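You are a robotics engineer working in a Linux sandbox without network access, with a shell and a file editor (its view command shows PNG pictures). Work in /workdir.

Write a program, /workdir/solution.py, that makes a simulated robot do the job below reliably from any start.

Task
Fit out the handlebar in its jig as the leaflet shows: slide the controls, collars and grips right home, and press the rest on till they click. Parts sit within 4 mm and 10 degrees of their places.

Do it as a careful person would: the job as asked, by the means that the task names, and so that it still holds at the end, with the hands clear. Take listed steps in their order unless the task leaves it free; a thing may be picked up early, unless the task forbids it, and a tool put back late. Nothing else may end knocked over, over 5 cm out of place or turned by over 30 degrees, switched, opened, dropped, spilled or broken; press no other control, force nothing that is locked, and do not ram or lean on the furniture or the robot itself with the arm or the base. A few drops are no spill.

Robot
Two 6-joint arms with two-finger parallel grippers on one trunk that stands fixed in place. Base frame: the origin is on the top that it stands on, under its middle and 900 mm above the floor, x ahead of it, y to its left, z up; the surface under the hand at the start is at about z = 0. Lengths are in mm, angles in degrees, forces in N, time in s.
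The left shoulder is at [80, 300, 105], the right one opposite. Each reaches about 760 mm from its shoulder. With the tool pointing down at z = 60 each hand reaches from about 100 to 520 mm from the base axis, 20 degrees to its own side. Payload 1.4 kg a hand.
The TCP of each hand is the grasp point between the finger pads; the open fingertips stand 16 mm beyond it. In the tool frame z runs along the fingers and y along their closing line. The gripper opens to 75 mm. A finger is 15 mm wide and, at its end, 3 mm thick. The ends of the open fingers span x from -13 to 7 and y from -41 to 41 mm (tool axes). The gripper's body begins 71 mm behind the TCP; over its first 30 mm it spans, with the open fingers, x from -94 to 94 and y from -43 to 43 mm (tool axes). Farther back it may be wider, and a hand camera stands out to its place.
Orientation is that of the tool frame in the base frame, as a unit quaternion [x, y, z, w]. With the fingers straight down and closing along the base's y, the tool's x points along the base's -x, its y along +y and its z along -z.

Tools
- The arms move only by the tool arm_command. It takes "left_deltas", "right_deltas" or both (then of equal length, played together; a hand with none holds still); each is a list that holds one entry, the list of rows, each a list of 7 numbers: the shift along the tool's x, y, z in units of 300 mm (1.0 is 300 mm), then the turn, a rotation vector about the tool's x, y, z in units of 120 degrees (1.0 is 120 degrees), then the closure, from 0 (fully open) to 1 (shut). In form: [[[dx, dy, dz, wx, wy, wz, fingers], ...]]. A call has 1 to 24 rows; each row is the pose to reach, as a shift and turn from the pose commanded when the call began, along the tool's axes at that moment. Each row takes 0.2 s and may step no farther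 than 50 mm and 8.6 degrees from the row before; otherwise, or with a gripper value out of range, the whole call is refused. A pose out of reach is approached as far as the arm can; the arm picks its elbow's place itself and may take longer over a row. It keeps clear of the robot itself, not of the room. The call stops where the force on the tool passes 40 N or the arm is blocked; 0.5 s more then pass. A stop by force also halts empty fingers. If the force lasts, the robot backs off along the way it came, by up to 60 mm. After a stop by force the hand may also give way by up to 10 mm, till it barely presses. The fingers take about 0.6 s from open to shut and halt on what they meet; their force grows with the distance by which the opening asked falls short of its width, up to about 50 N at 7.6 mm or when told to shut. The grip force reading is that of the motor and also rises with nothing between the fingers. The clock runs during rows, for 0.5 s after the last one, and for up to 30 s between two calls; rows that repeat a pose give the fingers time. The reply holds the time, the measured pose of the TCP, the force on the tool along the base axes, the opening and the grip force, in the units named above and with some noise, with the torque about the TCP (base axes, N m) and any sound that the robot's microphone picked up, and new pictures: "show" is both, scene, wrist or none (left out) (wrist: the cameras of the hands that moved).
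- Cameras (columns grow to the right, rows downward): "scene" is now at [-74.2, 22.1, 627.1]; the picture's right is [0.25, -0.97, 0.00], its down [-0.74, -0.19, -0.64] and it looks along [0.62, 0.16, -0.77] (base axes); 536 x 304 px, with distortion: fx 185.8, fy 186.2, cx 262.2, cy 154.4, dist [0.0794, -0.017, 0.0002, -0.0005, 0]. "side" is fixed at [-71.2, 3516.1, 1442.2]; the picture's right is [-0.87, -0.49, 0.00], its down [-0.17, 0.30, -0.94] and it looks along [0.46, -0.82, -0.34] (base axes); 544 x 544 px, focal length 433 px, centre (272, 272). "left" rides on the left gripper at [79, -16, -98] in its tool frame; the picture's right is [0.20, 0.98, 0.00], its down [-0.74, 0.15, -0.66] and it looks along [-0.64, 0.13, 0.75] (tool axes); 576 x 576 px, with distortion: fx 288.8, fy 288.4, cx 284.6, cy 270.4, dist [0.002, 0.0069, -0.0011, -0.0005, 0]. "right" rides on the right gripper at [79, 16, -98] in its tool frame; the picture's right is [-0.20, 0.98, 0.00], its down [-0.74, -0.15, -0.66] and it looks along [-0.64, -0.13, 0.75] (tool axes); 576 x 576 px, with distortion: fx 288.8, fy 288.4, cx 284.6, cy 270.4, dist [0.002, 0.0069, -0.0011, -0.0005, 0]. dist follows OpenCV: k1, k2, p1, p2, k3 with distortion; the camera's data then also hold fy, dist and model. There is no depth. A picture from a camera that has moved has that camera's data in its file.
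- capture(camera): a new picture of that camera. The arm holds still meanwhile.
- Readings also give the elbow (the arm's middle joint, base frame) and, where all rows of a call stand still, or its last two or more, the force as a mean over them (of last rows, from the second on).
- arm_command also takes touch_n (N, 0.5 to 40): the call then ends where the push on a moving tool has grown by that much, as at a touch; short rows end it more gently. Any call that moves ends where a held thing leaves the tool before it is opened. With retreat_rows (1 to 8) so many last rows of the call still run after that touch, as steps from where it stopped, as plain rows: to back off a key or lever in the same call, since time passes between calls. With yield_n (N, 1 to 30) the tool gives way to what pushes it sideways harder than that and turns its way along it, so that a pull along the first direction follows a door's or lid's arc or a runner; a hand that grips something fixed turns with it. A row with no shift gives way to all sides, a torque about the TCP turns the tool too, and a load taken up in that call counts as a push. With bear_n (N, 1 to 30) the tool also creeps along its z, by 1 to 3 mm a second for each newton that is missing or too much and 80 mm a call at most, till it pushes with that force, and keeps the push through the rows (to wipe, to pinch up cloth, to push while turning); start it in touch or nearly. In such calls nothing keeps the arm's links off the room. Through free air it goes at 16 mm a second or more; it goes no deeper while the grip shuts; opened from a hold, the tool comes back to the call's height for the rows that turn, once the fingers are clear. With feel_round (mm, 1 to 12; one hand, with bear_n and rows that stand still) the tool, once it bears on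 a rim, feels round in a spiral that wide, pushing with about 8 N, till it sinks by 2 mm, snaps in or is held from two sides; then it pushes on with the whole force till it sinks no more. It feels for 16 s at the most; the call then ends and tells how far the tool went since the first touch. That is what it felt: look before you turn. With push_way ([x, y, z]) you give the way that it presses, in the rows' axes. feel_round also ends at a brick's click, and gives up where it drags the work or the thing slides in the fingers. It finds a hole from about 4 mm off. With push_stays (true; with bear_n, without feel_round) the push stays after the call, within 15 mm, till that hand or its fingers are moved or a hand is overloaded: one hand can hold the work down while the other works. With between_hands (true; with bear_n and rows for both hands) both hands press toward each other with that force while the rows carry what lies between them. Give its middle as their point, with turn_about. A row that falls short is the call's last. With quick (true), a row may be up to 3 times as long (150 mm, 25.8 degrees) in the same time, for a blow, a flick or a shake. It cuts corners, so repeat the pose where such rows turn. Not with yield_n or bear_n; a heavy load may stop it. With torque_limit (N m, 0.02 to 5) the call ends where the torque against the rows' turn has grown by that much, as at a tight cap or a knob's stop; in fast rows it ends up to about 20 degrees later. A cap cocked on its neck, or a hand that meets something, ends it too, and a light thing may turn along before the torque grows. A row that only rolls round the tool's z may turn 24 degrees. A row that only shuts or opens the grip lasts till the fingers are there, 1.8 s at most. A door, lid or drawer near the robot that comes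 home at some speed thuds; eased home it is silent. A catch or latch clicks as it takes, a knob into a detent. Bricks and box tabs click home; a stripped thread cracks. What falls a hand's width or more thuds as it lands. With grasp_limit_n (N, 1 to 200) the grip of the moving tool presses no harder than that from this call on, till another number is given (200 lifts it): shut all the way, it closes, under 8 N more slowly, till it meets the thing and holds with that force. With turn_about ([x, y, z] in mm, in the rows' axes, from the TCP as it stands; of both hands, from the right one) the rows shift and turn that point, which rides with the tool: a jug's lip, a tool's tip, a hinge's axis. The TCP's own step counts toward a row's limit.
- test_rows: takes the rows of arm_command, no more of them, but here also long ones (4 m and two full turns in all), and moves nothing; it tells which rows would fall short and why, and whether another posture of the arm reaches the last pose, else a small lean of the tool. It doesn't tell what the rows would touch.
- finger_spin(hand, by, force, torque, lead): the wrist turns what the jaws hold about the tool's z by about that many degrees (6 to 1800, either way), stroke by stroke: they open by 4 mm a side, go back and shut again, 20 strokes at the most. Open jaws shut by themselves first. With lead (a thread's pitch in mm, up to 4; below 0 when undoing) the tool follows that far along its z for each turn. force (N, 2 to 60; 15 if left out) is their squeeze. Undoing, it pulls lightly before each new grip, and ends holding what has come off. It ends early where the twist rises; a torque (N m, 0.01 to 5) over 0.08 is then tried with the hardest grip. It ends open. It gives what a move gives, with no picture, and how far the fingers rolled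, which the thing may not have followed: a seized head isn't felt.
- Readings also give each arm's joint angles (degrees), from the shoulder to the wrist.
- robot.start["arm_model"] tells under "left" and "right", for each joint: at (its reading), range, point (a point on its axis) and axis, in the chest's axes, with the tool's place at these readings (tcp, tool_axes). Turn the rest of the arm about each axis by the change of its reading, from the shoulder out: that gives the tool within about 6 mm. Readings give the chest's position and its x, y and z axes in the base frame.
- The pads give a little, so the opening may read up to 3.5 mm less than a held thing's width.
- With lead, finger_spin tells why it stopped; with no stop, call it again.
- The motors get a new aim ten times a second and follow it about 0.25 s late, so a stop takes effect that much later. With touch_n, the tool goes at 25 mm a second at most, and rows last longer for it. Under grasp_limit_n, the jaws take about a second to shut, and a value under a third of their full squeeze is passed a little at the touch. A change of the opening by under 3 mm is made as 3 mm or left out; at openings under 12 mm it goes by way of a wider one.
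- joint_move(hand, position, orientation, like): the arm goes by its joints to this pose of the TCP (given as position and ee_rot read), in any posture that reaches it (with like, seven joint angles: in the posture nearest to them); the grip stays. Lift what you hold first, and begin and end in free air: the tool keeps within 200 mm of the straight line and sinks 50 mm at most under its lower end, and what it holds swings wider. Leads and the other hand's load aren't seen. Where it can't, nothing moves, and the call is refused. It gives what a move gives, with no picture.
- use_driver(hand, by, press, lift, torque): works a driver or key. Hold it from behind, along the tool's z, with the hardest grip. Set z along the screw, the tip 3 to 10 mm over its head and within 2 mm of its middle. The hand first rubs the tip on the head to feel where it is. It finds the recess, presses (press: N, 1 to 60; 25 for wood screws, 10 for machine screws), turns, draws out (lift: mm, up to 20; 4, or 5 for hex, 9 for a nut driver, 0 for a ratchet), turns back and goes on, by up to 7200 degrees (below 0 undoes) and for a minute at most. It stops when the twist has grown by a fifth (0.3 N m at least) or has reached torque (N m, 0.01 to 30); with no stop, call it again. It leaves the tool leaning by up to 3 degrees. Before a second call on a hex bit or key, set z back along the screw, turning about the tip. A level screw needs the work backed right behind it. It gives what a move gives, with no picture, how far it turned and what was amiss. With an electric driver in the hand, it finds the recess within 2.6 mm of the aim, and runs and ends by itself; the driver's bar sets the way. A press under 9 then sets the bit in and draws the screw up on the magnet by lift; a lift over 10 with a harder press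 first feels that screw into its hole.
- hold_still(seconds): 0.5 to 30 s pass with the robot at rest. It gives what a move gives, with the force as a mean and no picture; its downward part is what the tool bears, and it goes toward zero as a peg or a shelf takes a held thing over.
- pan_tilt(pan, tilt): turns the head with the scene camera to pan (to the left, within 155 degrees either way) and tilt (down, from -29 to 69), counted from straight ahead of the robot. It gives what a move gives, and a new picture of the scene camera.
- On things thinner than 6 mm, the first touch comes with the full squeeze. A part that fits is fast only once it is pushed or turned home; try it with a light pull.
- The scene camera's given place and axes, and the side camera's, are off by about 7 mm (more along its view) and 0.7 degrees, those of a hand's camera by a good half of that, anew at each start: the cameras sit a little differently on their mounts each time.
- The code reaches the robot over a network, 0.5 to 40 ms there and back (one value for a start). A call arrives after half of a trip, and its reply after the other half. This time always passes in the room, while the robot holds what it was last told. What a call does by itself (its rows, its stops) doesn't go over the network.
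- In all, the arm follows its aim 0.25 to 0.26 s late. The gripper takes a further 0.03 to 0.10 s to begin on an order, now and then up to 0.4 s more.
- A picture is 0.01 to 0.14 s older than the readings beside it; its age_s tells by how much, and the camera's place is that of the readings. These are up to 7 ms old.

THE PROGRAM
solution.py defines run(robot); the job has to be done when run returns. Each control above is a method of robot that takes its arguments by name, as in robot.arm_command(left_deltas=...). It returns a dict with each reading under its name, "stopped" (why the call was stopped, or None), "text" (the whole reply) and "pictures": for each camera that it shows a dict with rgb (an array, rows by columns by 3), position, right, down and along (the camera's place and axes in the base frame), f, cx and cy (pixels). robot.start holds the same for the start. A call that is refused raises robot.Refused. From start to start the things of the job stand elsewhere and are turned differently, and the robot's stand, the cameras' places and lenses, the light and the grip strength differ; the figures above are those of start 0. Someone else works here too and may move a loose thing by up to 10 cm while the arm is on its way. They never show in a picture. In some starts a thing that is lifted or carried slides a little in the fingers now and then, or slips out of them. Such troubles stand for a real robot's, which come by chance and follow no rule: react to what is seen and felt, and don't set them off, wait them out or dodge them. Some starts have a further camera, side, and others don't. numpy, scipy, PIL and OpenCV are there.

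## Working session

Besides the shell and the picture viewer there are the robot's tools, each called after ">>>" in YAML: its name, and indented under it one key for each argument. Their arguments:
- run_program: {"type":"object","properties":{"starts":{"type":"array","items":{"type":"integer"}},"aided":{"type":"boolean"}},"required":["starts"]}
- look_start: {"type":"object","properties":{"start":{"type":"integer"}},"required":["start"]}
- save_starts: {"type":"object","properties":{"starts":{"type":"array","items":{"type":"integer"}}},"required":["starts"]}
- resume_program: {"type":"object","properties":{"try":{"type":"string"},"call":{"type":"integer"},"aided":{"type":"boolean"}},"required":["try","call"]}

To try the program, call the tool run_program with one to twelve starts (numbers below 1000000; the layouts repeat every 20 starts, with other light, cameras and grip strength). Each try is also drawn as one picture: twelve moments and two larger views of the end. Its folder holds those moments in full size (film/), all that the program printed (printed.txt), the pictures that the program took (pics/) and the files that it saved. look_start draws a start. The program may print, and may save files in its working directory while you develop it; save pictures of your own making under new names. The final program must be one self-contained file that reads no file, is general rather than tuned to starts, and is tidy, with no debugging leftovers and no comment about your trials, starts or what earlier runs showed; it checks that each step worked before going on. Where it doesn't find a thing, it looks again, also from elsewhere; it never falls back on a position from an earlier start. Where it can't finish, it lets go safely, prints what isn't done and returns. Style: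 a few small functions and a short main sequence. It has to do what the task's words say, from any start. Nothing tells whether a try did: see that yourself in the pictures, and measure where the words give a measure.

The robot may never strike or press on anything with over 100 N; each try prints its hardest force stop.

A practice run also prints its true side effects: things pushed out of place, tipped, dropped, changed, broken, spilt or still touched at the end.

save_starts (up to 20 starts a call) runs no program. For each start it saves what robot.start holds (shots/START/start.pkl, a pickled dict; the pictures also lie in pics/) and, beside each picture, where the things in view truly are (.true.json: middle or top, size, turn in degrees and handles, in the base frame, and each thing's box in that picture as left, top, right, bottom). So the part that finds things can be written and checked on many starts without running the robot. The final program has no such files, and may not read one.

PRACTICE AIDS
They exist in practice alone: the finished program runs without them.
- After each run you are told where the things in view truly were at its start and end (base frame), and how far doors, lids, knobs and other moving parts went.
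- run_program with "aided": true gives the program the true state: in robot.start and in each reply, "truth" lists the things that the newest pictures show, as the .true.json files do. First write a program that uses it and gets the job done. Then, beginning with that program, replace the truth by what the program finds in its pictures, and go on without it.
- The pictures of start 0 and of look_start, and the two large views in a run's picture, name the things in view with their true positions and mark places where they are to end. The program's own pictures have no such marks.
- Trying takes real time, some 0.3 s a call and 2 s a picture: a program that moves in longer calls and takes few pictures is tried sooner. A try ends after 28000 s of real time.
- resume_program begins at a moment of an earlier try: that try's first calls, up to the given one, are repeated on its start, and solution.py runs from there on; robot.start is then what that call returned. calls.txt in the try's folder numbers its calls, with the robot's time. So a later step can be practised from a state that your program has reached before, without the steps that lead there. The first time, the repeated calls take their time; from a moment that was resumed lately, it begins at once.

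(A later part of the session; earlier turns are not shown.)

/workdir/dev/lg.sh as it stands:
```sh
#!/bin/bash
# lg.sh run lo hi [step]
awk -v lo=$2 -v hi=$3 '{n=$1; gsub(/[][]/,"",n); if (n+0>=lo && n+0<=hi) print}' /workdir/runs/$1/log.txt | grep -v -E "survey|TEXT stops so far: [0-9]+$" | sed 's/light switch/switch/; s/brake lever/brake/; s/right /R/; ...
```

```bash
cd /workdir; cat src/c_picture.py src/d_arm.py
```

```text
# ---------------------------------------------------------------- pictures

class Picture:
    """An undistorted picture of a hand camera. Poses and points are in the camera's axes."""

    def __init__(self, shot):
        self.f = np.array([shot["f"], shot.get("fy", shot["f"])])
        self.centre = np.array([shot["cx"], shot["cy"]]) - 0.5
        self.size = shot["rgb"].shape[1::-1]
        K = np.array([[self.f[0], 0, self.centre[0]], [0, self.f[1], self.centre[1]], [0, 0, 1]])
        maps = cv2.initUndistortRectifyMap(K, np.array(shot.get("dist", np.zeros(5))), None, K, self.size, cv2.CV_32FC1)
        self.rgb = cv2.remap(shot["rgb"], *maps, cv2.INTER_CUBIC, borderMode=cv2.BORDER_REPLICATE)
        tone = cv2.GaussianBlur(np.sqrt(self.rgb.astype(np.float32) + 10), (0, 0), 0.7)
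        self.gx, self.gy = cv2.Scharr(tone, -1, 1, 0) / 32, cv2.Scharr(tone, -1, 0, 1) / 32
        xx, yy, xy = (self.gx ** 2).sum(2), (self.gy ** 2).sum(2), (self.gx * self.gy).sum(2)
        grain = np.dstack([xx - yy, 2 * xy]) / (xx + yy + 0.1)[..., None]
        self.grain = {blur: cv2.GaussianBlur(grain, (0, 0), blur) for blur in (4, 2, 1)}

    def project(self, points):
        return points[..., :2] / np.maximum(points[..., 2:], 1e-3) * self.f + self.centre

    def likeness(self, colour, width):
        """How like the colour each pixel is, in patches up to this width. The brightest grey is taken for white."""
        rgb, colour = cv2.GaussianBlur(self.rgb.astype(np.float32), (0, 0), 1) + 8, np.float32(colour)
        rgb /= rgb[rgb.min(2) >= np.percentile(rgb.min(2), 85)].mean(0)
        value = rgb.max(2)
        tint = ((rgb / value[..., None] - colour / colour.max()) ** 2).sum(2)
        like = np.exp(-tint / 0.07 - np.log(value / colour.max()) ** 2 / 0.3)
        return cv2.morphologyEx(like, cv2.MORPH_TOPHAT, np.ones((width, width)))

    def uncovered(self, blockers):
        """1 for each pixel that shows none of the blockers, else 0."""
        mask = np.ones(self.size[::-1], np.float32)
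        for shape, T in blockers:
            quads = carry(T, shape.quads[shape.facing(inv(T)[:3, 3])])
            for quad in np.int32(self.project(quads[(quads[..., 2] > 5).all(1)]).round()):
                cv2.fillConvexPoly(mask, quad, 0)
        return mask

    def visible(self, group, T, others):
        """Outline points of a group of (shape, pose) at T that are in plain view, with the edges' normals."""
        placed, found = [(shape, T @ at) for shape, at in group], []
        for shape, at in placed:
            points, ways = shape.outline(inv(at)[:3, 3], 3.5 / self.f[0])
            found.append(np.c_[carry(at, points), ways @ at[:3, :3].T])
        found = np.concatenate(found)
        pixels = self.project(found[:, :3])
        found = found[(found[:, 2] > 30) & ((pixels > 5) & (pixels < np.subtract(self.size, 6))).all(1)]
        points, ways = np.hsplit(found[~hidden(found[:, :3], placed + others)], 2)
        along = unit(ways[:, :2] * points[:, 2:] - points[:, :2] * ways[:, 2:])
        return carry(inv(T), points), np.c_[-along[:, 1], along[:, 0]]

    def slopes(self, points, normals, T):
        """How many pixels each point moves along its normal as T shifts and turns."""
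        seen = carry(T, points)
        slope = normals * self.f / seen[:, 2:]
        slope = np.c_[slope, -(slope * seen[:, :2]).sum(1) / seen[:, 2]] @ T[:3, :3]
        return np.c_[slope, np.cross(points, slope)]

    def search(self, points, normals, T, spread):
        """The pose within the spread round T at which most points fall on edges of their own direction."""
        keep, root = slice(None, None, 1 + len(points) // 200), np.linalg.cholesky(spread)
        points, (a, b), J = points[keep], normals[keep].T, self.slopes(points, normals, T)[keep] @ root
        moves = np.concatenate([np.tile(np.eye(3)[:, None], (1, len(points), 1)), np.cross(np.eye(3)[:, None], points)])
        moves, best = root.T @ (moves @ T[:3, :3].T).reshape(6, -1), np.zeros((1, 6))
        for blur, jitter, share in ((4, 30, 1.1), (4, 4, 0.5), (2, 2, 0.5), (2, 1, 0.5), (1, 0.7, 0.5), (1, 0.4, 0.5)):
            steps = np.linalg.cholesky(inv(np.eye(6) / share ** 2 + J.T @ J / len(J) / jitter ** 2))
            tries = np.r_[best, best[RANDOM.integers(len(best), size=1000)] + RANDOM.normal(size=(1000, 6)) @ steps.T]
            pixels = self.project(np.float32(carry(T, points) + (tries @ moves).reshape(len(tries), -1, 3)))
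            grain = cv2.remap(self.grain[blur], np.float32(pixels), None, cv2.INTER_LINEAR)
            score = (grain[..., 0] * (a * a - b * b) + grain[..., 1] * 2 * a * b).mean(1) - 0.003 * (tries ** 2).sum(1)
            best = tries[np.argsort(-score)[:60]]
        return T @ twist(root @ best[0])

    def nearest_edges(self, pixels, normals, reach):
        """How far along each normal the likeliest edge lies, and its strength."""
        steps = np.arange(-np.ceil(reach) - 1, np.ceil(reach) + 1.5)
        places = (pixels[:, None] + steps[:, None] * normals[:, None]).astype(np.float32)
        gx, gy = (cv2.remap(g, places, None, cv2.INTER_LINEAR) for g in (self.gx, self.gy))
        a, b = normals.T[..., None, None]
        strength = np.maximum(norm(gx * a + gy * b, axis=2) - norm(gx * b - gy * a, axis=2), 0)
        before, here, after = strength[:, :-2], strength[:, 1:-1], strength[:, 2:]
        offset = steps[1:-1] + np.clip((before - after) / np.minimum(2 * (before - 2 * here + after), -1e-9), -1, 1)
        merit = ((here >= before) & (here > after)) * np.sqrt(here) * np.exp(-(offset / reach) ** 2)
        best = np.arange(len(pixels)), merit.argmax(1)
        return offset[best], here[best] * (merit[best] > 0)

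    def fit(self, group, guess, spread, others):
        """Pose of a rigid group, its covariance, and the share of its outline that the picture bears out."""
        T, prior = guess, inv(spread)
        for stage, reach in enumerate((None, 4, 3, 2, 2, 1.5, 1.5)):
            if stage in (0, 1, 4):
                shown = self.visible(group, T, others)
                if len(shown[0]) >= 12:
                    points, normals = shown
                elif stage == 0:
                    return guess, spread, 0.0
            if reach is None:
                T = self.search(points, normals, T, spread)
                continue
            pixels = self.project(carry(T, points))
            offset, strength = self.nearest_edges(pixels, normals, reach)
            for _ in range(3):
                miss = offset + ((pixels - self.project(carry(T, points))) * normals).sum(1)
                J = self.slopes(points, normals, T)
                weight = np.minimum(strength / 0.3, 1) / (1 + (3 * miss / reach) ** 2) / 2
                information = prior + J.T @ (J * weight[:, None])
                T = T @ twist(np.linalg.solve(information, J.T @ (weight * miss) + prior @ between(T, guess)))
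        return T, inv(information), np.mean((abs(miss) < 1) & (strength > 0.1))


# ---------------------------------------------------------------- arms

JOINTS = [0, 1, 3, 4, 5, 6]
STIFFNESS = np.repeat([80e3, 10e3], 3)                   # of the joints, in N mm a radian
PLAY = np.radians([0.3, 0.3, 0.3, 0.5, 0.5, 0.7])        # what a joint's reading is off by from move to move
OPEN = 75.0


class Setback(Exception):
    """A step did not work."""


def friction(q):
    """How far friction keeps each joint behind its aim; the shoulder's grows with its load."""
    return np.radians([0.35, 0.85 + 0.75 * np.sin(q[1]), 0.9, 0.75, 0.78, 0.75])


def gape(width, more):
    """The opening that clears a thing of this width; fingers that only push stay shut."""
    return min(width + more, OPEN) if width else 0


class Arm:
    """An arm whose flaws (place of its foot, joint offsets, play) are learnt from its pictures of the jig."""

    def __init__(self, robot, side, parts):
        self.robot, self.side, self.parts, self.other = robot, side, parts, None
        self.outward = 1 if side == "left" else -1
        model = robot.start["arm_model"][side]
        self.rest, self.ranges = np.radians(model["at"])[JOINTS], np.radians(model["range"])[JOINTS]
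        pivots = np.array(model["point"])[JOINTS]
        self.axes, self.pivots = unit(np.array(model["axis"])[JOINTS]), pivots - pivots[0]
        self.tcp = pose(model["tcp"] - pivots[0], Rotation.from_matrix(np.transpose(model["tool_axes"])).as_matrix())
        self.foot = pose(pivots[0] + robot.start["chest position"])
        self.base, self.located = pose((-280, 0, TABLE)), False
        self.flaws = np.zeros(18)
        self.spread = np.diag(np.r_[30, 30, 12, np.radians([0.7, 0.7, 5] + [2] * 6), PLAY] ** 2)
        self.q, self.aim, self.lag, self.sag = self.rest, self.rest, np.zeros(6), np.zeros(6)
        self.asked, self.work, self.held, self.hold, self.width = OPEN, None, None, np.eye(4), 0
        self.note(robot.start)
        self.mount = self.find_mount(robot.start["pictures"][side])

    def note(self, reply):
        """Takes over the readings; the play of each joint that has moved is unknown again."""
        q = np.radians(reply[self.side + "_joint angles"])[JOINTS]
        self.read = pose(reply[self.side + "_position"], Rotation.from_quat(reply[self.side + "_ee_rot"]).as_matrix())
        kept = np.r_[np.ones(12), np.exp(-abs(q - self.q) / np.radians(6))]
        self.flaws *= kept
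        self.spread = self.spread * np.outer(kept, kept) + np.diag((1.02 - kept ** 2) * np.r_[np.zeros(12), PLAY] ** 2)
        self.spread[:6, :6] += doubt(0.1, 0.01)
        self.q, self.opening, self.force = q, reply[self.side + "_opening"], np.array(reply[self.side + "_force"])

    def find_mount(self, shot):
        """Where the camera truly sits on the tool, from how it sees the fingers."""
        axes = Rotation.from_matrix(np.c_[shot["right"], shot["down"], shot["along"]]).as_matrix()
        guess = inv(pose(shot["position"], axes)) @ self.read
        beyond = [(Shape(box(-110, 20, 90, -101, -50)), guess)]
        return inv(Picture(shot).fit(fingers(self.opening), guess, doubt(4, 0.3), beyond)[0])

    @property
    def limits(self):
        """The readings that the joints can reach: an offset may bring a joint's hard stop into its range."""
        return np.clip(self.ranges + (-0.035, 0.035) - self.flaws[6:12, None], *np.hsplit(self.ranges, 2))

    def chain(self, q):
        """The tool's pose from the foot at these joint angles, and its Jacobian in the tool's axes."""
        T, axes, pivots = np.eye(4), [], []
        for axis, pivot, angle in zip(self.axes, self.pivots, q - self.rest):
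            axes.append(T[:3, :3] @ axis)
            pivots.append(carry(T, pivot))
            R = cv2.Rodrigues(axis * angle)[0]
            T = T @ pose(pivot - R @ pivot, R)
        T = T @ self.tcp
        return T, np.c_[np.cross(axes, T[:3, 3] - pivots) @ T[:3, :3], axes @ T[:3, :3]].T

    def tool(self, q=None, flaws=None):
        """Where the tool truly is at these readings."""
        q, flaws = self.q if q is None else q, self.flaws if flaws is None else flaws
        return self.base @ self.foot @ twist(flaws[:6]) @ self.chain(q + flaws[6:12] + flaws[12:])[0]

    def joints(self, goal, near=None):
        """The readings at which the tool is at the goal; at a joint's limit it gives up its turn first."""
        offsets, goal = self.flaws[6:12] + self.flaws[12:], inv(self.base @ self.foot @ twist(self.flaws[:6])) @ goal
        bearing = self.axes[0, 2] * np.arctan2(goal[1, 3], goal[0, 3])
        q = np.array([bearing, 0.4, 1.8, 0.9, 1.57, 0]) if near is None else near
        weight, (low, high) = np.repeat([1, 20], 3), self.limits.T + [[0.02], [-0.02]]
        for _ in range(30):
            T, J = self.chain(q + offsets)
            J, miss = J * weight[:, None], between(T, goal) * weight
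            step = np.linalg.solve(J.T @ J + np.eye(6), J.T @ miss)
            J[:, ((q <= low) & (step < 0)) | ((q >= high) & (step > 0))] = 0
            step = np.linalg.solve(J.T @ J + np.eye(6), J.T @ miss)
            q = np.clip(q + step * min(1, 0.4 / (abs(step).max() + 1e-9)), low, high)
            if abs(step).max() < 1e-3:
                break
        return q

    def leeway(self, goal, force=np.zeros(3)):
        """Degrees left to the nearest joint limit with the tool pushing at the goal; below 0 if it is out of reach.

        An elbow that is nearly straight counts as near its limit.
        """
        q = self.joints(goal)
        miss, aims = between(self.tool(q), goal), np.array([q, q + self.load(q, force)])
        left = min(np.min([aims - self.limits[:, 0], self.limits[:, 1] - aims]), q[2] / 4 - 0.05)
        return np.degrees(left - norm(miss[3:])) - norm(miss[:3])

    def line(self, first, last):
        """Joint angles from first to last that take the tool along a straight line and turn it evenly."""
        start, goal = self.tool(first), self.tool(last)
        way, path = between(start, goal), []
        for share in np.linspace(0, 1, 2 + int(norm(way[:3]) / 12 + abs(last - first).max() / 0.15)):
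            q = first + share * (last - first)
            T = start @ twist(share * way)
            path.append(self.joints(T if norm(way[3:]) < 0.3 else pose(T[:3, 3], self.tool(q)[:3, :3]), q))
        return path

    def load(self, q, force):
        """How far the aims must lie beyond the joints for the held part, or the fingertips, to push with this force."""
        force = force @ self.tool(q)[:3, :3]
        point = (self.hold if self.held else FINGERTIP)[:3, 3]
        return self.chain(q)[1].T @ np.r_[force, np.cross(point, force)] / STIFFNESS

    def course(self, path, pace, force=np.zeros(3), shake=0.0):
        """Aims, one for each row, that lead through the joint angles of the path at pace mm a row.

        Each lies ahead by what friction and the push take. A fading shake at the end frees the joints of friction.
        """
        q, aims, paces, band = self.q, [self.aim], [], friction(path[-1])
        for goal, speed in zip(path, np.broadcast_to(pace, len(path))):
            load = self.sag + self.load(goal, force)
            for there in np.linspace(q, goal, 2 + int(abs(goal - q).max() / 0.03))[1:]:
                self.lag, q = np.clip(self.lag + 20 * (there - q), -band, band), there
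                aims.append(q + load + self.lag)
                paces.append(speed)
        poses = [self.chain(aim)[0] for aim in aims]
        steps = np.array([between(A, B) for A, B in zip(poses, poses[1:])])
        cost = np.maximum(norm(steps[:, :3], axis=1) / paces, norm(steps[:, 3:], axis=1) / 0.12)
        cost = np.cumsum(np.r_[0, cost + 1e-6])
        marks = np.linspace(0, cost[-1], 2 + int(cost[-1]))[1:]
        aims = list(np.transpose([np.interp(marks, cost, column) for column in np.transpose(aims)]))
        if shake:
            swings = np.linspace(shake, 0.85, 6) * np.tile([1, -1], 3)
            aims += [q + load + swing * band * [1, 1, -1, 1, 1, 1] for swing in swings.repeat(2)] + [q + load]
            self.lag = np.zeros(6)
        return np.clip(aims, *self.limits.T)

    def rows(self, aims):
        start, scale = self.chain(self.aim)[0], np.repeat([300, np.radians(120)], 3)
        return [[*map(float, between(start, self.chain(aim)[0]) / scale), 1 - self.asked / OPEN] for aim in aims]

    def follow(self, path, pace, shake=0.0):
        """Moves through free air, and learns from where the joints come to rest how far they hang."""
        play({self: self.course(path, pace, shake=shake)}, wait=3)
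        miss, band = self.aim - self.q - self.sag, friction(self.q) * (0.1 if shake else 1.3)
        self.lag = np.clip(miss, -band, band)
        miss = miss - self.lag
        if abs(miss).max() > np.radians(1.5):
            self.stand()
        else:
            self.sag = np.clip(self.sag + np.clip(0.7 * miss, -0.005, 0.005), -0.015, 0.015)
        if abs(miss).max() > np.radians(3) and norm(self.chain(self.q)[1][:3] @ miss) > 12:
            raise Setback("the hand met something on its way")

    def way_to(self, goal):
        return self.line(self.q, self.joints(goal, self.q))

    def move(self, goal, pace=8, shake=0.0):
        self.follow(self.way_to(goal), pace, shake)

    def stand(self):
        """Sets the aims of both arms on the joints as they stand: a stop leaves them at a pose that isn't told."""
        for arm in (self, self.other):
            arm.aim, arm.lag = arm.q, np.zeros(6)
        at, turned = self.read[:3, 3].tolist(), Rotation.from_matrix(self.read[:3, :3]).as_quat().tolist()
        with suppress(self.robot.Refused):
            take_in([self], self.robot.joint_move(hand=self.side, position=at, orientation=turned))

    def grip(self, opening, newtons=200):
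        """Sets the fingers. The robot may end the call as they let go; the opening then tells how things stand."""
        self.asked = opening
        with suppress(Setback):
            play({self: [self.aim]}, wait=2 if newtons > 50 else 9, grasp_limit_n=newtons)

    def release(self):
        """Opens the fingers with no push left on them, so that the hand stays where it is."""
        self.stand()
        self.held = None
        self.grip(gape(self.width, 10))
        self.stand()

    def learn(self, picture, group, others):
        """Corrects the flaws by a fit of the group, which stands in the world but may have been nudged."""
        def view(flaws):
            return inv(self.tool(flaws=flaws) @ self.mount)
        guess, fits = view(self.flaws), []
        J = np.transpose([between(guess, view(self.flaws + 1e-4 * e)) / 1e-4 for e in np.eye(18)])
        for nudged in (0, 1):
            before = self.spread + nudged * np.pad(doubt((4, 4, 2), (0.3, 0.3, 0.8)), (0, 12))
            T, left, quality = picture.fit(group, guess, J @ before @ J.T, others)
            fits.append((quality - 0.07 * nudged, T, left, before))
            if quality > 0.65:
                break
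        quality, T, left, before = max(fits, key=lambda fit: fit[0])
        if quality > 0.45:
            spread = J @ before @ J.T
            gain = before @ J.T @ inv(spread)
            for _ in range(3):
                self.flaws = self.flaws + gain @ between(view(self.flaws), T)
            self.spread = before - gain @ (spread - left) @ gain.T
        return quality


def take_in(arms, reply):
    """Notes the readings, and puts clicks and pops down to the parts that these arms work on.

    A pop from a part that was never pressed comes from its nearest neighbour, which then has to be fitted again.
    """
    sounds = str(reply.get("heard"))
    for arm in arms:
        arm.note(reply)
        arm.other.note(reply)
        if arm.work:
            arm.work.heard += sounds.count("snap") / len(arms)
        suspects = [part for part in arm.parts[::-1] if part.heard or (part is arm.work and part.presses)]
        if "pop" in sounds and suspects:
            part = min(suspects, key=lambda part: 0 if part is arm.work else norm(between(part.home, arm.tool())[:3]))
            part.heard = max(part.heard - sounds.count("pop") / len(arms), 0)
            if part.fitted:
                part.fitted, part.caught = False, part.on_bar


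def play(courses, wait=0, **options):
    """Takes one arm or both through their aims and then waits so many rows."""
    count, robot = max(map(len, courses.values())) + wait, next(iter(courses)).robot
    for first in range(0, count, 24):
        aims = {arm: [course[min(i, len(course) - 1)] for i in range(first, min(first + 24, count))]
                for arm, course in courses.items()}
        try:
            reply = robot.arm_command(**{arm.side + "_deltas": [arm.rows(aims[arm])] for arm in courses}, **options)
        except robot.Refused as refusal:
            raise Setback(f"a move was refused ({refusal})")
        take_in(courses, reply)
        for arm in courses:
            arm.aim = aims[arm][-1]
            if reply["stopped"] or "out of reach" in reply["text"]:
                arm.stand()
        if reply["stopped"]:
            raise Setback("the hand was stopped")
    return reply
```

```bash
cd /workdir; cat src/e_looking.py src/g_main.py
```

```text
# ---------------------------------------------------------------- looking

FIELD = np.dstack(np.mgrid[-110:170:4, -440:440:4])      # where things are looked for


def scenery(parts, but=None):
    return [(JIG, np.eye(4))] + [(part.shape, part.pose) for part in parts if part.pose is not None and part is not but]


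class View(Picture):
    """A new picture of an arm's camera, with the camera's pose in the world."""

    def __init__(self, arm):
        super().__init__(play({arm: [arm.aim]}, wait=1, show="wrist")["pictures"][arm.side])
        self.camera = arm.tool() @ arm.mount
        self.hand = [(shape, inv(arm.mount) @ T) for shape, T in hand(arm.opening)]

    def blockers(self, things):
        return self.hand + [(shape, inv(self.camera) @ T) for shape, T in things]

    def shown(self, shape, T, things):
        """How much of the outline of a shape at T is in plain view."""
        return len(self.visible([(shape, np.eye(4))], inv(self.camera) @ T, self.blockers(things))[0])

    def measure(self, shape, guess, spread, things):
        """The pose of a shape near the guess, and how well the picture bears it out."""
        T, _, quality = self.fit([(shape, np.eye(4))], inv(self.camera) @ guess, spread, self.blockers(things))
        return self.camera @ T, quality


def coverage(views, maps, points, yaws):
    """For each yaw and each place of the field, the mean of the views' maps (value, weight) at the points."""
    votes = np.zeros((len(yaws), *FIELD.shape[:2], 2), np.float32)
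    for point in points:
        level, plane = np.dstack([FIELD, np.full(FIELD.shape[:2], point[2])]), 0
        for view, values in zip(views, maps):
            seen = carry(inv(view.camera), level).astype(np.float32)
            weight = (seen[..., 2:] > 30) / (1 + (seen[..., 2:] / 300) ** 4) / len(points)
            plane = plane + weight * cv2.remap(values, view.project(seen).astype(np.float32), None, cv2.INTER_LINEAR)
        for layer, yaw in zip(votes, yaws):
            layer += np.roll(plane, -np.int32(np.round(carry(turn("z", yaw), point)[:2] / 4)), (0, 1))
    return votes[..., 0] / (votes[..., 1] + 0.3)


def spot(views, colours, width, lying, yaws, things, count):
    """Scores and poses at which a thing's points fall best on their colours; the first yaw is the likeliest."""
    masks = [view.uncovered(view.blockers(things)) for view in views]
    apart = abs((yaws[:, None] - yaws + 180) % 360 - 180)
    score, found = (1 - apart[0] / 600)[:, None, None], []
    for points, colour in colours:
        maps = [np.dstack([view.likeness(colour, width) * mask, mask]) for view, mask in zip(views, masks)]
        score = score * coverage(views, maps, carry(lying, points), yaws) ** (1 / len(colours))
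    for _ in range(count):
        k, i, j = np.unravel_index(score.argmax(), score.shape)
        found.append((score[k, i, j], pose((*FIELD[i, j], 0)) @ turn("z", yaws[k]) @ lying))
        score[apart[k] <= 30, max(i - 4, 0):i + 5, max(j - 4, 0):j + 5] = 0
    return found


def find_jig(arm, view):
    """Moves the world's origin to the jig, if the picture shows it."""
    yaws = np.array(sorted(range(-40, 41, 4), key=abs))
    fits = [view.measure(JIG, T, doubt(10, 3), []) for _, T in spot([view], JIG_COLOURS, 301, np.eye(4), yaws, [], 4)]
    T, quality = max(fits, key=lambda fit: fit[1])
    if quality > 0.55 and view.shown(JIG, T, []) > 300:
        origin = pose((*T[:2, 3], 0)) @ turn("z", heading(T))
        arm.base, arm.located = inv(origin) @ arm.base, True


def find(part, views, parts, turned):
    """Looks for the part on the mat, by its colours and then by its outline. Returns whether it is there."""
    things, best, part.pose = scenery(parts, part) + [(BACKDROP, np.eye(4))] * int(part.grey), 0, None
    yaws = heading(part.home) + turned + np.array(sorted(range(-90, 91, 15), key=abs))
    colours = [(skin[RANDOM.choice(len(skin), 24)], colour) for skin, colour in zip(part.shape.skins, part.colours)]
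    width = 2 * max(int(np.ptp(part.shape.skins[0], axis=0).min()), 8) + 5
    for score, guess in spot(views, colours, width, part.lying, yaws, things, 40):
        if score < max(0.12, 1.1 * best):
            break
        nearest = sorted(views, key=lambda view: -view.shown(part.shape, guess, things))[:3]
        fits = [view.measure(part.shape, guess, part.unsure(5, 10), things) for view in nearest]
        weights = np.array([quality ** 4 + 1e-6 for _, quality in fits])
        quality = np.average([quality for _, quality in fits], weights=weights)
        merit = score * quality ** 2 * (0.3 if part.on_bar and guess[1, 3] * part.way[1] > 60 else 1)
        if quality > 0.5 and merit > best:
            part.pose, best = guess @ twist(np.average([between(guess, T) for T, _ in fits], 0, weights)), merit
    return part.pose is not None


def see_jig(arm, view, parts):
    """Corrects the arm's flaws by the view, if it shows enough of the jig and the parts that are fitted."""
    fixed = scenery([part for part in parts if part.fitted])
    loose = view.blockers(scenery([part for part in parts if not part.fitted])[1:])
    if len(view.visible(fixed, inv(view.camera), loose)[0]) > 120:
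        arm.learn(view, fixed, loose)
    view.camera = arm.tool() @ arm.mount


def see_held(arm, view, parts):
    """Corrects the hold on the part in the hand, which may have slid down. A small part's size tells no distance."""
    def measured(mm, degrees, way, more):
        spread = doubt(mm, degrees * part.spins / (4 if part.round else 1)) + more * np.outer(way, way)
        vague = spread + 30 * part.round * np.outer(ray, ray)
        T, quality = view.measure(rubber(arm.opening) if part.soft else part.shape, guess, vague, scenery(parts, part))
        return guess @ twist(spread @ inv(vague) @ between(guess, T)), quality
    part, guess = arm.held, arm.tool() @ arm.hold
    ray = np.r_[unit(carry(inv(guess), view.camera[:3, 3]) - part.shape.skin.mean(0)), 0, 0, 0]
    near, far = measured(1.2, 1.5, ray, -1.2), measured(3.5, 7, np.r_[guess[2, :3], 0, 0, 0], 40)
    T, quality = far if far[1] > near[1] + 0.2 else near
    if arm.opening < arm.width - 8 or (part.soft and quality < 0.3):
        arm.held, part.pose = None, part.pose if part.engaged() else None
        raise Setback(f"the {part.name} slipped out of the fingers")
    part.pose = T if quality > 0.45 else guess
    arm.hold = inv(arm.tool()) @ part.pose


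def look(arm, parts):
    """Takes a view and learns from it where the hand and the part in it are."""
    view = View(arm)
    if arm.held:
        arm.held.pose = arm.tool() @ arm.hold
    see_jig(arm, view, parts)
    if arm.held:
        see_held(arm, view, parts)
    return view


def see_part(arm, part, spread, parts):
    """Takes a view and measures a part that is not in the hand. Returns whether it is still near its last place."""
    T, quality = look(arm, parts).measure(part.shape, part.levelled(), spread, scenery(parts, part))
    if quality > 0.45:
        part.pose = T
    return quality > 0.45


# ---------------------------------------------------------------- the job

def hand_for(part, arms, parts):
    """The arm at the part's end of the bar; for the other parts the arm that holds it, or that can take it best."""
    if part.on_bar:
        return max(arms, key=lambda arm: arm.outward * part.home[1, 3])
    return max(arms, key=lambda arm: np.inf if arm.held is part else plan_hold(arm, part, parts)[0])


def recover(arm, parts):
    """Frees the hand after a setback. It keeps hold of a part, and stays where that part is already on."""
    arm.stand()
    if arm.held:
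        with suppress(Setback):
            look(arm, parts)
    if not arm.held:
        arm.grip(max(arm.asked, gape(arm.width, 10)))
    if not (arm.held and arm.held.engaged()):
        withdraw(arm)


def persist(arms, step, parts):
    """Does one step, and after a setback goes on from how things stand."""
    team = []
    for _ in range(12):
        try:
            for arm in team:
                recover(arm, parts)
            if any(part.pose is None for part in step):
                park(arms, parts)
                survey([arm for arm in arms if not arm.held], parts)
            if any(part.pose is None for part in step):
                break
            team = [hand_for(part, arms, parts) for part in step]
            park([arm for arm in arms if arm not in team], parts)
            return fit(team, step, parts)
        except Setback as setback:
            print(f"Setback: {setback}.")
    raise Setback(f"the {step[0].name} could not be {'found' if step[0].pose is None else 'fitted'}")


def put_away(arm, parts):
    """Frees the hand of a part that could not be fitted: it stays on the jig, or goes back to where it lay."""
    recover(arm, parts)
    if arm.held and not arm.held.engaged():
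        lay_down(arm, arm.held.taken_at, parts)
    if arm.held:
        arm.release()
        withdraw(arm)


def run(robot):
    parts = leaflet()
    arms = [Arm(robot, side, parts) for side in ("right", "left")]
    arms[0].other, arms[1].other = arms[::-1]
    try:
        survey(arms, parts)
        for step in steps(parts) * 2:
            if not all(part.fitted for part in step):
                persist(arms, step, parts)
        park(arms[:1], parts)
        straighten(arms[1], next(part for part in parts if part.shape is BRAKE), parts)
    except Setback as setback:
        print(f"Giving up: {setback}.")
        for arm in arms:
            with suppress(Setback):
                put_away(arm, parts)
    with suppress(Setback):
        park(arms, parts)
    missing = [part.name for part in parts if not part.fitted]
    print("Not fitted: " + ", ".join(missing) if missing else "All parts are fitted.")
```

```bash
cd /workdir; cat src/f_job.py
```

```text
# ---------------------------------------------------------------- moving among the things

HOVER = 32           # height over its hold from which the hand comes down on a part
LOOKOUTS = [(-25, 170, 81, -75, 30), (-30, 100, 111, -10, 22), (-20, 230, 96, 0, 20), (-15, 300, 55, -10, 15)]


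def station(arm, x, y, z, yaw, lean):
    """A pose of the tool; y and yaw count toward the arm's own side."""
    return pose((x, y * arm.outward, z)) @ pointing(yaw * arm.outward, lean)


def obstacles(parts, but):
    return cKDTree(np.concatenate([carry(T, shape.skin) for shape, T in scenery(parts, but)]))


def before_leaflet(points):
    return AHEAD + (points[..., 2] - MAT) / 5 - points[..., 0]


def motor_gap(arm, T):
    """The gap between the leaflet and the motor that stands out from the wrist, away from the arm's foot."""
    away = (carry(T, WRIST) - carry(arm.base, arm.foot[:3, 3])) * (1, 1, 0)
    motor = carry(T, WRIST) + 54 * unit(away - away @ T[:3, 2] * T[:3, 2])
    return before_leaflet(motor) - 33 if LEAFLET[0] - 30 < motor[1] < LEAFLET[1] + 30 else np.inf


def clearances(arm, tools, opening, tree):
    """For each tool pose the least gap, up to 20 mm, between the hand with what it holds and anything else.

    The place of the hand's body is less surely known than that of the fingers, so it keeps a margin.
    """
    solids = hand(opening) + [(CAMERA, arm.mount)] + ([(arm.held.shape, arm.hold)] if arm.held else [])
    points = np.concatenate([carry(T, shape.skin[::5 if shape is PALM else 2]) for shape, T in solids])
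    margins, points = 3 * (points[:, 2] < -60), np.array([carry(T, points) for T in tools])
    gaps = tree.query(points, distance_upper_bound=24)[0] - margins, points[..., 2] - MAT, before_leaflet(points)
    return np.minimum(np.min(gaps, axis=(0, 2)), [motor_gap(arm, T) for T in tools]).clip(max=20)


def travel(arm, goal, parts):
    """Takes the tool to the goal by the first way that is clear: direct, or up, over and down."""
    def over(q, height, ahead):
        T = arm.tool(q)
        return arm.joints(pose((min(T[0, 3], ahead), T[1, 3], max(T[2, 3], height)), T[:3, :3]), q)
    end, tree, ways = arm.joints(goal), obstacles(parts, arm.held), []
    for height, ahead in [(height, x) for height in (MAT, -20, 20, 50, 80, 110) for x in (AHEAD, 70)]:
        stops = [arm.q, over(arm.q, height, ahead), over(end, height, ahead), end]
        path = np.concatenate([arm.line(first, last) for first, last in zip(stops, stops[1:])])
        tools = np.array([arm.tool(q) for q in path])
        gaps = clearances(arm, tools, max(arm.opening, arm.asked), tree)
        wanted = np.min([gaps[i] + norm(tools[:, :3, 3] - tools[i, :3, 3], axis=1) / 4 for i in (0, -1)], 0)
        ways.append((np.maximum(wanted.clip(max=18) - 1 - gaps, 0).sum(), gaps, path))
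        if ways[-1][0] == 0:
            break
    _, gaps, path = min(ways, key=lambda way: way[0])
    if gaps.min() < min(gaps[0], gaps[-1], 8) - 3:
        raise Setback("there is no clear way for the hand")
    arm.follow(path, np.where(gaps < 17, 12, 30))


def withdraw(arm):
    arm.move(shifted(arm.tool(), UP * 25 - arm.tool()[:3, 2] * 15))


def park(arms, parts):
    for arm in arms:
        goal = arm.base @ station(arm, 230, 340, 180, -20, 20)
        if not arm.held and norm(between(arm.tool(), goal)[:3]) > 30:
            travel(arm, goal, parts)


# ---------------------------------------------------------------- finding everything

def locate(arm):
    """Looks for the jig from high up, from one place after another. Returns the view that shows it."""
    arm.move(arm.base @ station(arm, 230, 300, 190, 0, 20), pace=25)
    for y in (50, 170, -40, 290):
        arm.move(arm.base @ station(arm, 215, y, 205, -20, 25), pace=30)
        view = View(arm)
        find_jig(arm, view)
        if arm.located:
            see_jig(arm, view, [])
            return view
    raise Setback("the jig is not to be seen")


def tour(arm, parts, ahead, aside):
    views = [] if arm.located else [locate(arm)]
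    for x, y, *rest in LOOKOUTS:
        travel(arm, station(arm, x + ahead, y + aside, *rest), parts)
        views.append(look(arm, parts))
    park([arm], parts)
    return views


def survey(arms, parts):
    """Finds the parts whose places aren't known, the coloured ones first; for any that is missing it looks again."""
    views = []
    for ahead, aside in ((0, 0), (35, 35), (80, 0)):
        views += [view for arm in arms for view in tour(arm, parts, ahead, aside)]
        for part in sorted(parts, key=lambda part: part.grey):
            if part.pose is None and not find(part, views, parts, 0) and ahead:
                find(part, views, parts, 180)
            if part.pose is not None and part.found_at is None:
                part.found_at = part.levelled()
        if all(part.pose is not None for part in parts):
            return


# ---------------------------------------------------------------- picking

def plan_hold(arm, part, parts):
    """Merit, number and goal of the hold that leaves the most room at both ends, and a view of the part.

    The goal is its home. A part that was moved into a corner is carried or dragged back toward where it was found.
    """
    def room(T, away, opening, enough):
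        gap = np.interp(min(arm.leeway(T), arm.leeway(shifted(T, away))), (-2, 3, 22), (0, 1, 20))
        if gap > 0:
            gap = min(gap, clearances(arm, [T, shifted(T, away)], opening, tree).min())
        return np.clip(gap / enough, 0, 1) ** 2

    def in_view(T, at):
        eye = inv(T @ arm.mount)
        blockers = [(shape, eye @ there) for shape, there in scenery(parts, part)]
        return 1.1 - hidden(carry(eye @ at, part.shape.skin[::5]), blockers).mean()
    tree, plans, lying = obstacles(parts, part), [(0, 0, None)], part.levelled()
    for rank, (hold, width) in enumerate(choices := part.choices()):
        start, end, opening = lying @ hold, part.home @ hold, gape(width, part.slack)
        liking = np.exp(-rank / len(choices) / 2 - 2 * part.shunned.count((arm, rank)))
        merit = liking * room(start, UP * HOVER, opening, 7)
        merit = merit and merit * in_view(shifted(start, UP * HOVER), lying) * in_view(start, lying)
        if merit and (width or part.caught):
            fitting = room(end, -part.way * (part.entry + 15), gape(width, 8), 5) * in_view(end, part.home) ** 3
            strain = min(arm.leeway(end, part.way * 28 * part.clicks) - 5, 0) / 3
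            plans.append((merit * fitting * np.exp(strain), rank, part.home))
        if merit and part.astray():
            for share in [1] if width else [0.3, 0.6, 1]:
                goal = part.found_at if width else shifted(lying, share * (part.found_at - lying)[:3, 3])
                merit *= room(goal @ hold, UP * HOVER, opening, 7)
                plans.append((merit * share / (5 if width else 8), rank, goal))
    return max(plans, key=lambda plan: plan[0])


def reach_for(arm, part, parts):
    """Brings the fingers round the part; they come down once they are seen to be above it. Returns hold and goal."""
    merit, rank, goal = plan_hold(arm, part, parts)
    if not merit:
        part.pose = part.pose if part.engaged() else None
        raise Setback(f"there is no room to take the {part.name}")
    hold, arm.width = part.choices()[rank]
    arm.work, arm.asked, part.pose = part, gape(arm.width, part.slack), part.levelled()
    planned = part.pose
    travel(arm, shifted(part.pose @ hold, UP * HOVER), parts)
    for _ in range(3):
        if not see_part(arm, part, part.unsure(7, 10), parts) and not part.engaged():
            part.pose = None
            raise Setback(f"the {part.name} is not where it was")
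        if not part.cradled and norm(between(planned, part.pose)[:3]) > 10:
            raise Setback(f"the {part.name} has been moved")
        above = shifted(part.pose @ hold, UP * HOVER)
        off = norm(between(arm.tool(), above)[:3])
        if off > 2.5:
            arm.move(above, pace=6)
        if off < 10:
            break
    part.shunned.append((arm, rank))
    for attempt in range(3):
        arm.move(part.pose @ hold, pace=6, shake=1.3 * (attempt > 1 or part.round))
        see_part(arm, part, part.unsure(2.5, 3), parts)
        off = norm(between(arm.tool(), part.pose @ hold)[:3])
        if off < (1.4 if part.round else 2):
            break
    if off > 5:
        raise Setback(f"the hand does not get to the {part.name}")
    return hold, goal


def pick(arm, part, parts):
    hold, goal = reach_for(arm, part, parts)
    if not arm.width:
        drag(arm, part, hold, goal)
        raise Setback(f"the {part.name} had to be drawn out first")
    arm.grip(arm.width - 2.5 if part.soft else 0)
    if not -5 < arm.opening - arm.width < 1.6:
        raise Setback(f"the fingers missed the {part.name}")
    part.shunned.pop()
    arm.held, arm.hold = part, inv(arm.tool()) @ part.pose
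    arm.hold[1, 3] = inv(hold)[1, 3]
    if not part.engaged():
        part.taken_at = part.taken_at if part.presses else part.levelled()
        arm.move(shifted(arm.tool(), UP * HOVER))
    look(arm, parts)
    if goal is not part.home:
        lay_down(arm, goal, parts)
        raise Setback(f"the {part.name} needs another hold")


def drag(arm, part, hold, goal):
    """Draws a loose part toward the goal under the shut fingertips."""
    start, way = shifted(part.pose @ hold, -6 * UP), (goal - part.pose)[:3, 3] * (1, 1, 0)
    play({arm: arm.course(arm.way_to(start), 2, -4 * UP)}, wait=1)
    play({arm: arm.course(arm.way_to(shifted(start, way)), 4, 2 * unit(way) - 4 * UP)}, wait=2)
    part.pose = shifted(part.pose, (arm.tool() - start)[:3, 3] * (1, 1, 0))


def lay_down(arm, place, parts):
    part = arm.held
    travel(arm, shifted(place, UP * HOVER) @ inv(arm.hold), parts)
    align(arm, shifted(place, UP * 15), parts)
    play(pushing(arm, place, -UP, 4), wait=2)
    arm.release()
    part.pose = place
    withdraw(arm)


def back_up(arm, part, parts):
    """Sets the shut fingertips on a part that sits in its socket and only lacks its click."""
    hold, _ = reach_for(arm, part, parts)
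    if not part.engaged():
        raise Setback(f"the {part.name} has come off")
    play({arm: arm.course(arm.way_to(shifted(part.pose @ hold, 7 * part.way)), 2)}, wait=2)


# ---------------------------------------------------------------- fitting

def align(arm, target, parts):
    """Brings the held part to the target in free air, by eye."""
    part = arm.held
    for attempt in range(4):
        arm.move(target @ inv(arm.hold), pace=6, shake=1.5 * (attempt > 0))
        look(arm, parts)
        miss = carry(part.pose, part.nose) - carry(target, part.nose)
        if norm(np.cross(miss, part.way)) < 1 and norm(between(part.pose, target)[3:]) < 0.035:
            return


def pushing(arm, target, force, pace, shake=0.0):
    """The course that takes the held part toward the target, pushing with this force."""
    return {arm: arm.course(arm.way_to(target @ inv(arm.hold)), pace, force, shake)}


def thread(arm, part, parts):
    """Puts the held part over the bar's end. Later tries aim at places round the first."""
    aim = carry(turn("y", 137 * part.tries), UP * 1.3 * np.sqrt(part.tries % 8))
    aim -= UP * 0.5 * (part.shape in (COLLAR, GRIP, CAP))
    on = shifted(part.before_home(max(part.entry - 6, 0)), aim)
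    align(arm, shifted(part.before_home(part.entry + 7), aim), parts)
    play(pushing(arm, on, 0 * UP, 4))
    play(pushing(arm, on, 2 * part.way, 6, shake=1.6), wait=2)
    if part.clicks:
        play(pushing(arm, shifted(part.home, -2 * UP), 2.5 * part.way - 1.5 * UP, 3, shake=1.5), wait=2)


def insert(arm, part, parts):
    """Dips an edge of the held part past the socket's rim, draws it against the rim's wall and sets the part level.

    Then it tugs the part aside, which takes it off the rim if it isn't in.
    """
    def dipped(edge):
        slope, nose = np.minimum(1.5 / foot, 0.12) * edge, carry(part.home, part.nose)
        return pose(nose + UP * (RIM - 1.5)) @ twist((0, 0, 0, -slope[1], slope[0], 0)) @ pose(-nose) @ part.home

    def room(edge):
        T = shifted(dipped(edge), UP * 6) @ inv(arm.hold)
        return min(arm.leeway(T) - 3, clearances(arm, [T], arm.opening, tree)[0])
    foot, tree = part.shape.skin[part.shape.skin[:, 2] < part.nose[2] + 0.1, :2].max(0), obstacles(parts, part)
    back, aside = unit(arm.tool()[:2, :2].T)
    edges = [-1.4 * back, 1.4 * back] if part.round else [(1, 1), (1, -1), (-1, 1), (-1, -1)]
    edges = sorted(edges, key=room, reverse=True)
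    edge = edges[part.tries % max(sum(room(edge) > 0 for edge in edges), 1)]
    T, wall = dipped(edge), np.r_[edge, 0] * (-1 if part.shape is COVER else 1)
    short = shifted(T, -wall * (3.5 if part.round else 2.5))
    align(arm, shifted(short, UP * 11), parts)
    play(pushing(arm, shifted(short, -1.5 * UP), 0 * UP, 3), wait=1)
    play(pushing(arm, shifted(T, wall), 2.2 * wall - 2.2 * UP, 4, shake=1.5))
    play(pushing(arm, part.before_home(1.2), wall - 4 * UP, 3, shake=1.6))
    aside = np.r_[aside, 0] * np.copysign(1, aside @ wall[:2])
    play(pushing(arm, shifted(part.before_home(1.2), 3 * aside), 1.5 * aside - 2.5 * UP, 3, shake=1.5), wait=1)


def has_caught(part, view):
    """Whether the held part is on the bar, or has stayed in its fitting; the view tells little along its ray."""
    if not part.clicks:
        return part.shortfall() < part.entry - 3.5
    miss, ray = part.pose[:3, 3] - part.before_home(1.3)[:3, 3], unit(part.pose[:3, 3] - view.camera[:3, 3])
    return norm(np.cross(miss, ray)) < 2.8 and abs(miss @ ray) < 6 and (miss[2] < 2.6 or part.tries > 2)


def engage(arm, part, parts):
    """Gets the held part on the bar or into its socket. If that fails, a part that is easily put back is laid down."""
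    part.caught = False
    travel(arm, part.before_home(part.entry + 20) @ inv(arm.hold), parts)
    look(arm, parts)
    for _ in range(4):
        (thread if part.on_bar else insert)(arm, part, parts)
        part.tries += 1
        if part.heard >= 1:
            part.pose, part.caught = part.home, True
        else:
            part.caught = has_caught(part, look(arm, parts))
        if part.engaged():
            return
        part.caught = False
    if (part.soft or not part.cradled) and not part.presses:
        arm.move(shifted(arm.tool(), -15 * part.way))
        lay_down(arm, part.taken_at, parts)
    raise Setback(f"the {part.name} does not go on")


def slide(arm, part, parts):
    """Slides the held part along the bar till it is home, pushing harder where it sticks."""
    force = 2
    while force < 13:
        left = part.shortfall()
        goal = max(left - (14 if left > part.entry - 10 else 48), 0)
        force = force if goal else max(force, 5)
        play(pushing(arm, part.before_home(goal), force * part.way, 8, shake=1.5 * (force > 2)), wait=2)
        look(arm, parts)
        if not goal and part.shortfall() < 1.8:
            return
        if not goal or part.shortfall() > (left + goal) / 2:
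            force += 2.5
    if not part.seated():
        raise Setback(f"the {part.name} sticks on the bar")


def clicked(step):
    return sum(part.heard for part in step) >= sum(part.clicks for part in step)


def bear(arms, force):
    """Pushes the held parts on from where the joints stand. The arms stop by themselves at what they can't bear."""
    with suppress(Setback):
        play({arm: arm.course([arm.q], 6 if force else 15, force * arm.work.way) for arm in arms}, wait=2)


def press(arms, step):
    """Presses the held parts harder and harder till they click, and lets the arms unbend again."""
    for force in (11, 16, 21, 26, 31, 36, 42):
        if not clicked(step):
            bear(arms, force)
    bear(arms, 0)
    bear(arms, 0)


def let_go(arm, part, parts):
    """Opens the fingers, draws back, and looks where the part sits."""
    arm.release()
    withdraw(arm)
    see_part(arm, part, part.unsure(2.5, 3), parts)


def fit(arms, step, parts):
    """Fits the parts of a step, one for each of these arms, going on from wherever they are."""
    for arm, part in zip(arms, step):
        if not arm.held:
            (back_up if part.engaged() and not part.on_bar else pick)(arm, part, parts)
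        if not part.engaged():
            engage(arm, part, parts)
    if part.clicks:
        press(arms, step)
    else:
        slide(arm, part, parts)
    if not (clicked(step) or part.on_bar):
        part.presses += 1
        part.caught = bool(arm.held) and part.presses > 1 and has_caught(part, look(arm, parts))
        if arm.held and not part.caught:
            raise Setback(f"the {part.name} does not click")
    for arm, part in zip(arms, step):
        part.pose = part.home
        let_go(arm, part, parts)
    if not (clicked(step) and all(part.seated() for part in step)):
        raise Setback(f"the {step[0].name} is not home")
    for part in step:
        part.pose, part.fitted = part.at_rest(), True


def straighten(arm, part, parts):
    """Turns the brake lever back up in the play of its ring, with a light grip that leaves it home."""
    hold, arm.width = part.holds[0]
    arm.work, arm.asked = None, gape(arm.width, 16)
    travel(arm, shifted(part.pose @ hold, UP * HOVER), parts)
    for height in (HOVER, 0, 0):
        look(arm, parts)
        arm.move(shifted(part.pose @ hold, UP * height), pace=6)
    arm.grip(0, newtons=7)
    play({arm: arm.course(arm.way_to(turn("y", -5) @ arm.tool()), 1, np.array([-2, 0, -1]), shake=1.2)}, wait=1)
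    arm.release()
    withdraw(arm)
```

```bash
cd /workdir; cat dev/mv0.py; for s in 85 90 92; do echo == $s; W=200 dev/lg.sh 024_start$s 22 36 | grep -v "TEXT joint F" | cut -c1-200 | head -40; done
```

```text
# short: drags display and key away and back
def experiment(robot):
    parts = leaflet(); arms = [Arm(robot, side, parts) for side in ("right", "left")]; arms[0].other, arms[1].other = arms[::-1]
    survey(arms, parts); n = which(robot)
    for name, places in (('display', [(85, 90), (80, 120)]), ('key', [(60, -244), (110, -180), (150, -244)])):
        part = next(p for p in parts if p.name == name); keep = part.found_at; part.holds = []
        for target in (pose((*places[n % len(places)], 0)) @ part.lying, keep):
            part.found_at = target
            for _ in range(2):
                if part.pose is None or not part.astray(): break
                arm = hand_for(part, arms, parts); park([a for a in arms if a is not arm], parts)
                try: pick(arm, part, parts)
                except Setback as e: log('PRINT', e)
                recover(arm, parts)
                if part.pose is not None: see_part(arm, part, part.unsure(7, 10), parts)
    park(arms, parts)
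== 85
[24] found switch [-1.8 1.2] 0
[24] found bell [-1.8 0.1] 4
[24] found throttle [-0.8 -0.1] 0
[24] found Rcollar [-1. -0.4] -1
[24] found Lcollar [-1.5 -0.6] 2
[24] found Rgrip [0.9 0. ] 0
[24] found Lgrip [0.1 -0.3] 0
[24] found Rend cap [-0.8 -0.1] 1
[24] found Lend cap [-1. -0.2] 0
[24] found display [-2.5 -0.1] -1
[24] found cover [-0.1 -0.1] 0
[24] found key [-0.6 0.3] 0
[24] found Rsignal [0. 0.6] 15
[24] found Lsignal [-0.7 -0.6] 0
[24] found brake [-1.4 -1.2] 0
[24] found lamp [1.3 0.1] -1
[24] >> pick
[24] PLAN display Lt 47.0 lean 20 [-121, -121] 0 merit 0.03 RELAY [125.5 87.9] -> [85. 90.] tip [-14.3 10.9]
[26] seen display q j80 79 rel [121.6 87.3 -94.1 0.1 0.3 -0.7] tcp [-13.1 16.6 64.3] f [0.2 0.3 2.3] op 0.0 d [0.4 0.7 0.2] -90 t 0
[28] seen display q 69 rel [121.3 89.3 -94.9 0.3 0.4 -0.8] tcp [-13.3 15.8 33. ] f [-0.3 0.1 2.1] op 0.0 d [0.7 -1.3 1. ] -90 t 0
[28] >> drag
[30] SETBACK in pick the display had to be drawn out first
[30] PRINT the display had to be drawn out first
[30] >> recover
[34] UNSEEN display q j95 28 rel [66.5 93.5 -94.9 0.3 0.4 -0.8] tcp [-6.8 18. 63. ] f [-0.2 0. -1.1] op 0.0 d [46.4 -5.4 1. ] -88 t 0
[34] >> pick
[34] PLAN display Lt 97.9 lean 0 [-61, -61] 0 merit 0.14 RELAY [72.5 93.5] -> [85. 90.] tip [14.3 10.9]
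[36] UNSEEN display q j66 16 rel [66.5 93.5 -93.6 0. 0. -0.8] tcp [13.4 12.8 67.6] f [-2.8 1.7 -1.3] op 0.0 d [46.5 -5.5 -0.3] -88 t 0
[36] SETBACK in reach_for the display is not where it was
[36] SETBACK in pick the display is not where it was
[36] PRINT the display is not where it was
[36] >> recover
== 90
[24] found switch [-1.9 1.5] 0
[24] found bell [1.4 0.6] 2
[24] found throttle [-0.7 -0.4] 0
[24] found Rcollar [-1. -1.] -1
[24] found Lcollar [-0.6 -0.1] -1
[24] found Rgrip [0.3 -0.3] 1
[24] found Lgrip [-0.3 -0.5] 0
[24] found Rend cap [-1.3 -1.1] 4
[24] found Lend cap [-1.5 -0. ] 0
[24] found display [-2.1 0.1] 0
[24] found cover [-0.5 -0.1] 0
[24] found key [-1.9 -0.2] -15
[24] found Rsignal [-0.8 0.5] -45
[24] found Lsignal [-1.5 -0.2] -45
[24] found brake [-1. 0.5] 0
[24] found lamp [-2.6 -0.1] -1
[24] >> pick
[24] PLAN display Lt 47.0 lean 0 [90, 90] 0 merit 0.10 RELAY [125.9 88.1] -> [80. 120.] tip [-14.3 -10.9]
[26] seen display q j73 95 rel [122.5 88.1 -93.3 -0.1 0. -0.4] tcp [-15.6 -9.9 67.1] f [0.1 0.1 1.9] op 0.0 d [-0.5 -0.1 -0.6] -90 t 0
[28] seen display q j57 j58 76 rel [125.9 87.4 -93.2 -0.1 -0. 0.2] tcp [-14.8 -10.8 33. ] f [-0.4 -0.2 1.6] op 0.0 d [-3.9 0.6 -0.7] -90 t 0
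[28] >> drag
[30] SETBACK in pick the display had to be drawn out first
[30] PRINT the display had to be drawn out first
[30] >> recover
[34] UNSEEN display q j73 4 rel [54.4 126.4 -93.2 -0.1 -0. 0.2] tcp [-16.4 -11.2 53.9] f [-0.4 -0.5 -2.2] op 0.0 d [66.6 -37.4 -0.7] -90 t 0
[34] >> pick
[34] PLAN display Lt 99.9 lean 20 [-120, -120] 0 merit 0.12 RELAY [60.4 126.4] -> [80. 120.] tip [14.3 -10.9]
== 92
[24] found switch [-0.8 1. ] -1
[24] found bell [-0.4 1.2] 5
[24] found throttle [-1.5 0. ] 0
[24] found Rcollar [-0.5 0.7] 2
[24] found Lcollar [-0.6 -0.3] 0
[24] found Rgrip [-0.2 0.6] -2
[24] found Lgrip [-0.7 -0.5] 1
[24] found Rend cap [-2. -0.7] 2
[24] found Lend cap [-1. -0.1] 1
[24] found display [-2.2 0.7] 1
[24] found cover [-1.3 0.5] 0
[24] found key [-1.1 0.6] 0
[24] found Rsignal [-2.8 -1.3] 15
[24] found Lsignal [-1.3 0.2] 0
[24] found brake [0.1 0.4] 0
[24] found lamp [-2.7 0.4] -1
[24] >> pick
[24] PLAN display Lt 46.9 lean 0 [91, 91] 0 merit 0.09 RELAY [125.8 88.7] -> [80. 120.] tip [-14.3 -10.9]
[26] seen display q j75 91 rel [122.8 88.5 -93.1 -0.1 -0. -0.1] tcp [-16.4 -8.4 69.1] f [0.1 0.1 1.6] op 0.0 d [-0.8 -0.5 -0.7] -90 t 0
[29] seen display q j74 80 rel [121.9 88.2 -94.2 -0.2 0. -0.7] tcp [-12.7 -11.5 33.5] f [-0.1 -0.3 1.1] op 0.0 d [0.1 -0.3 0.3] -90 t 0
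[31] seen display q j70 79 rel [121.9 88. -94.1 -0.3 0.1 -0.5] tcp [-13.7 -10.7 33.2] f [4.1 -2.7 1.2] op 0.0 d [0.1 -0. 0.2] -90 t 0
[31] >> drag
[33] SETBACK in pick the display had to be drawn out first
[33] PRINT the display had to be drawn out first
[33] >> recover
```

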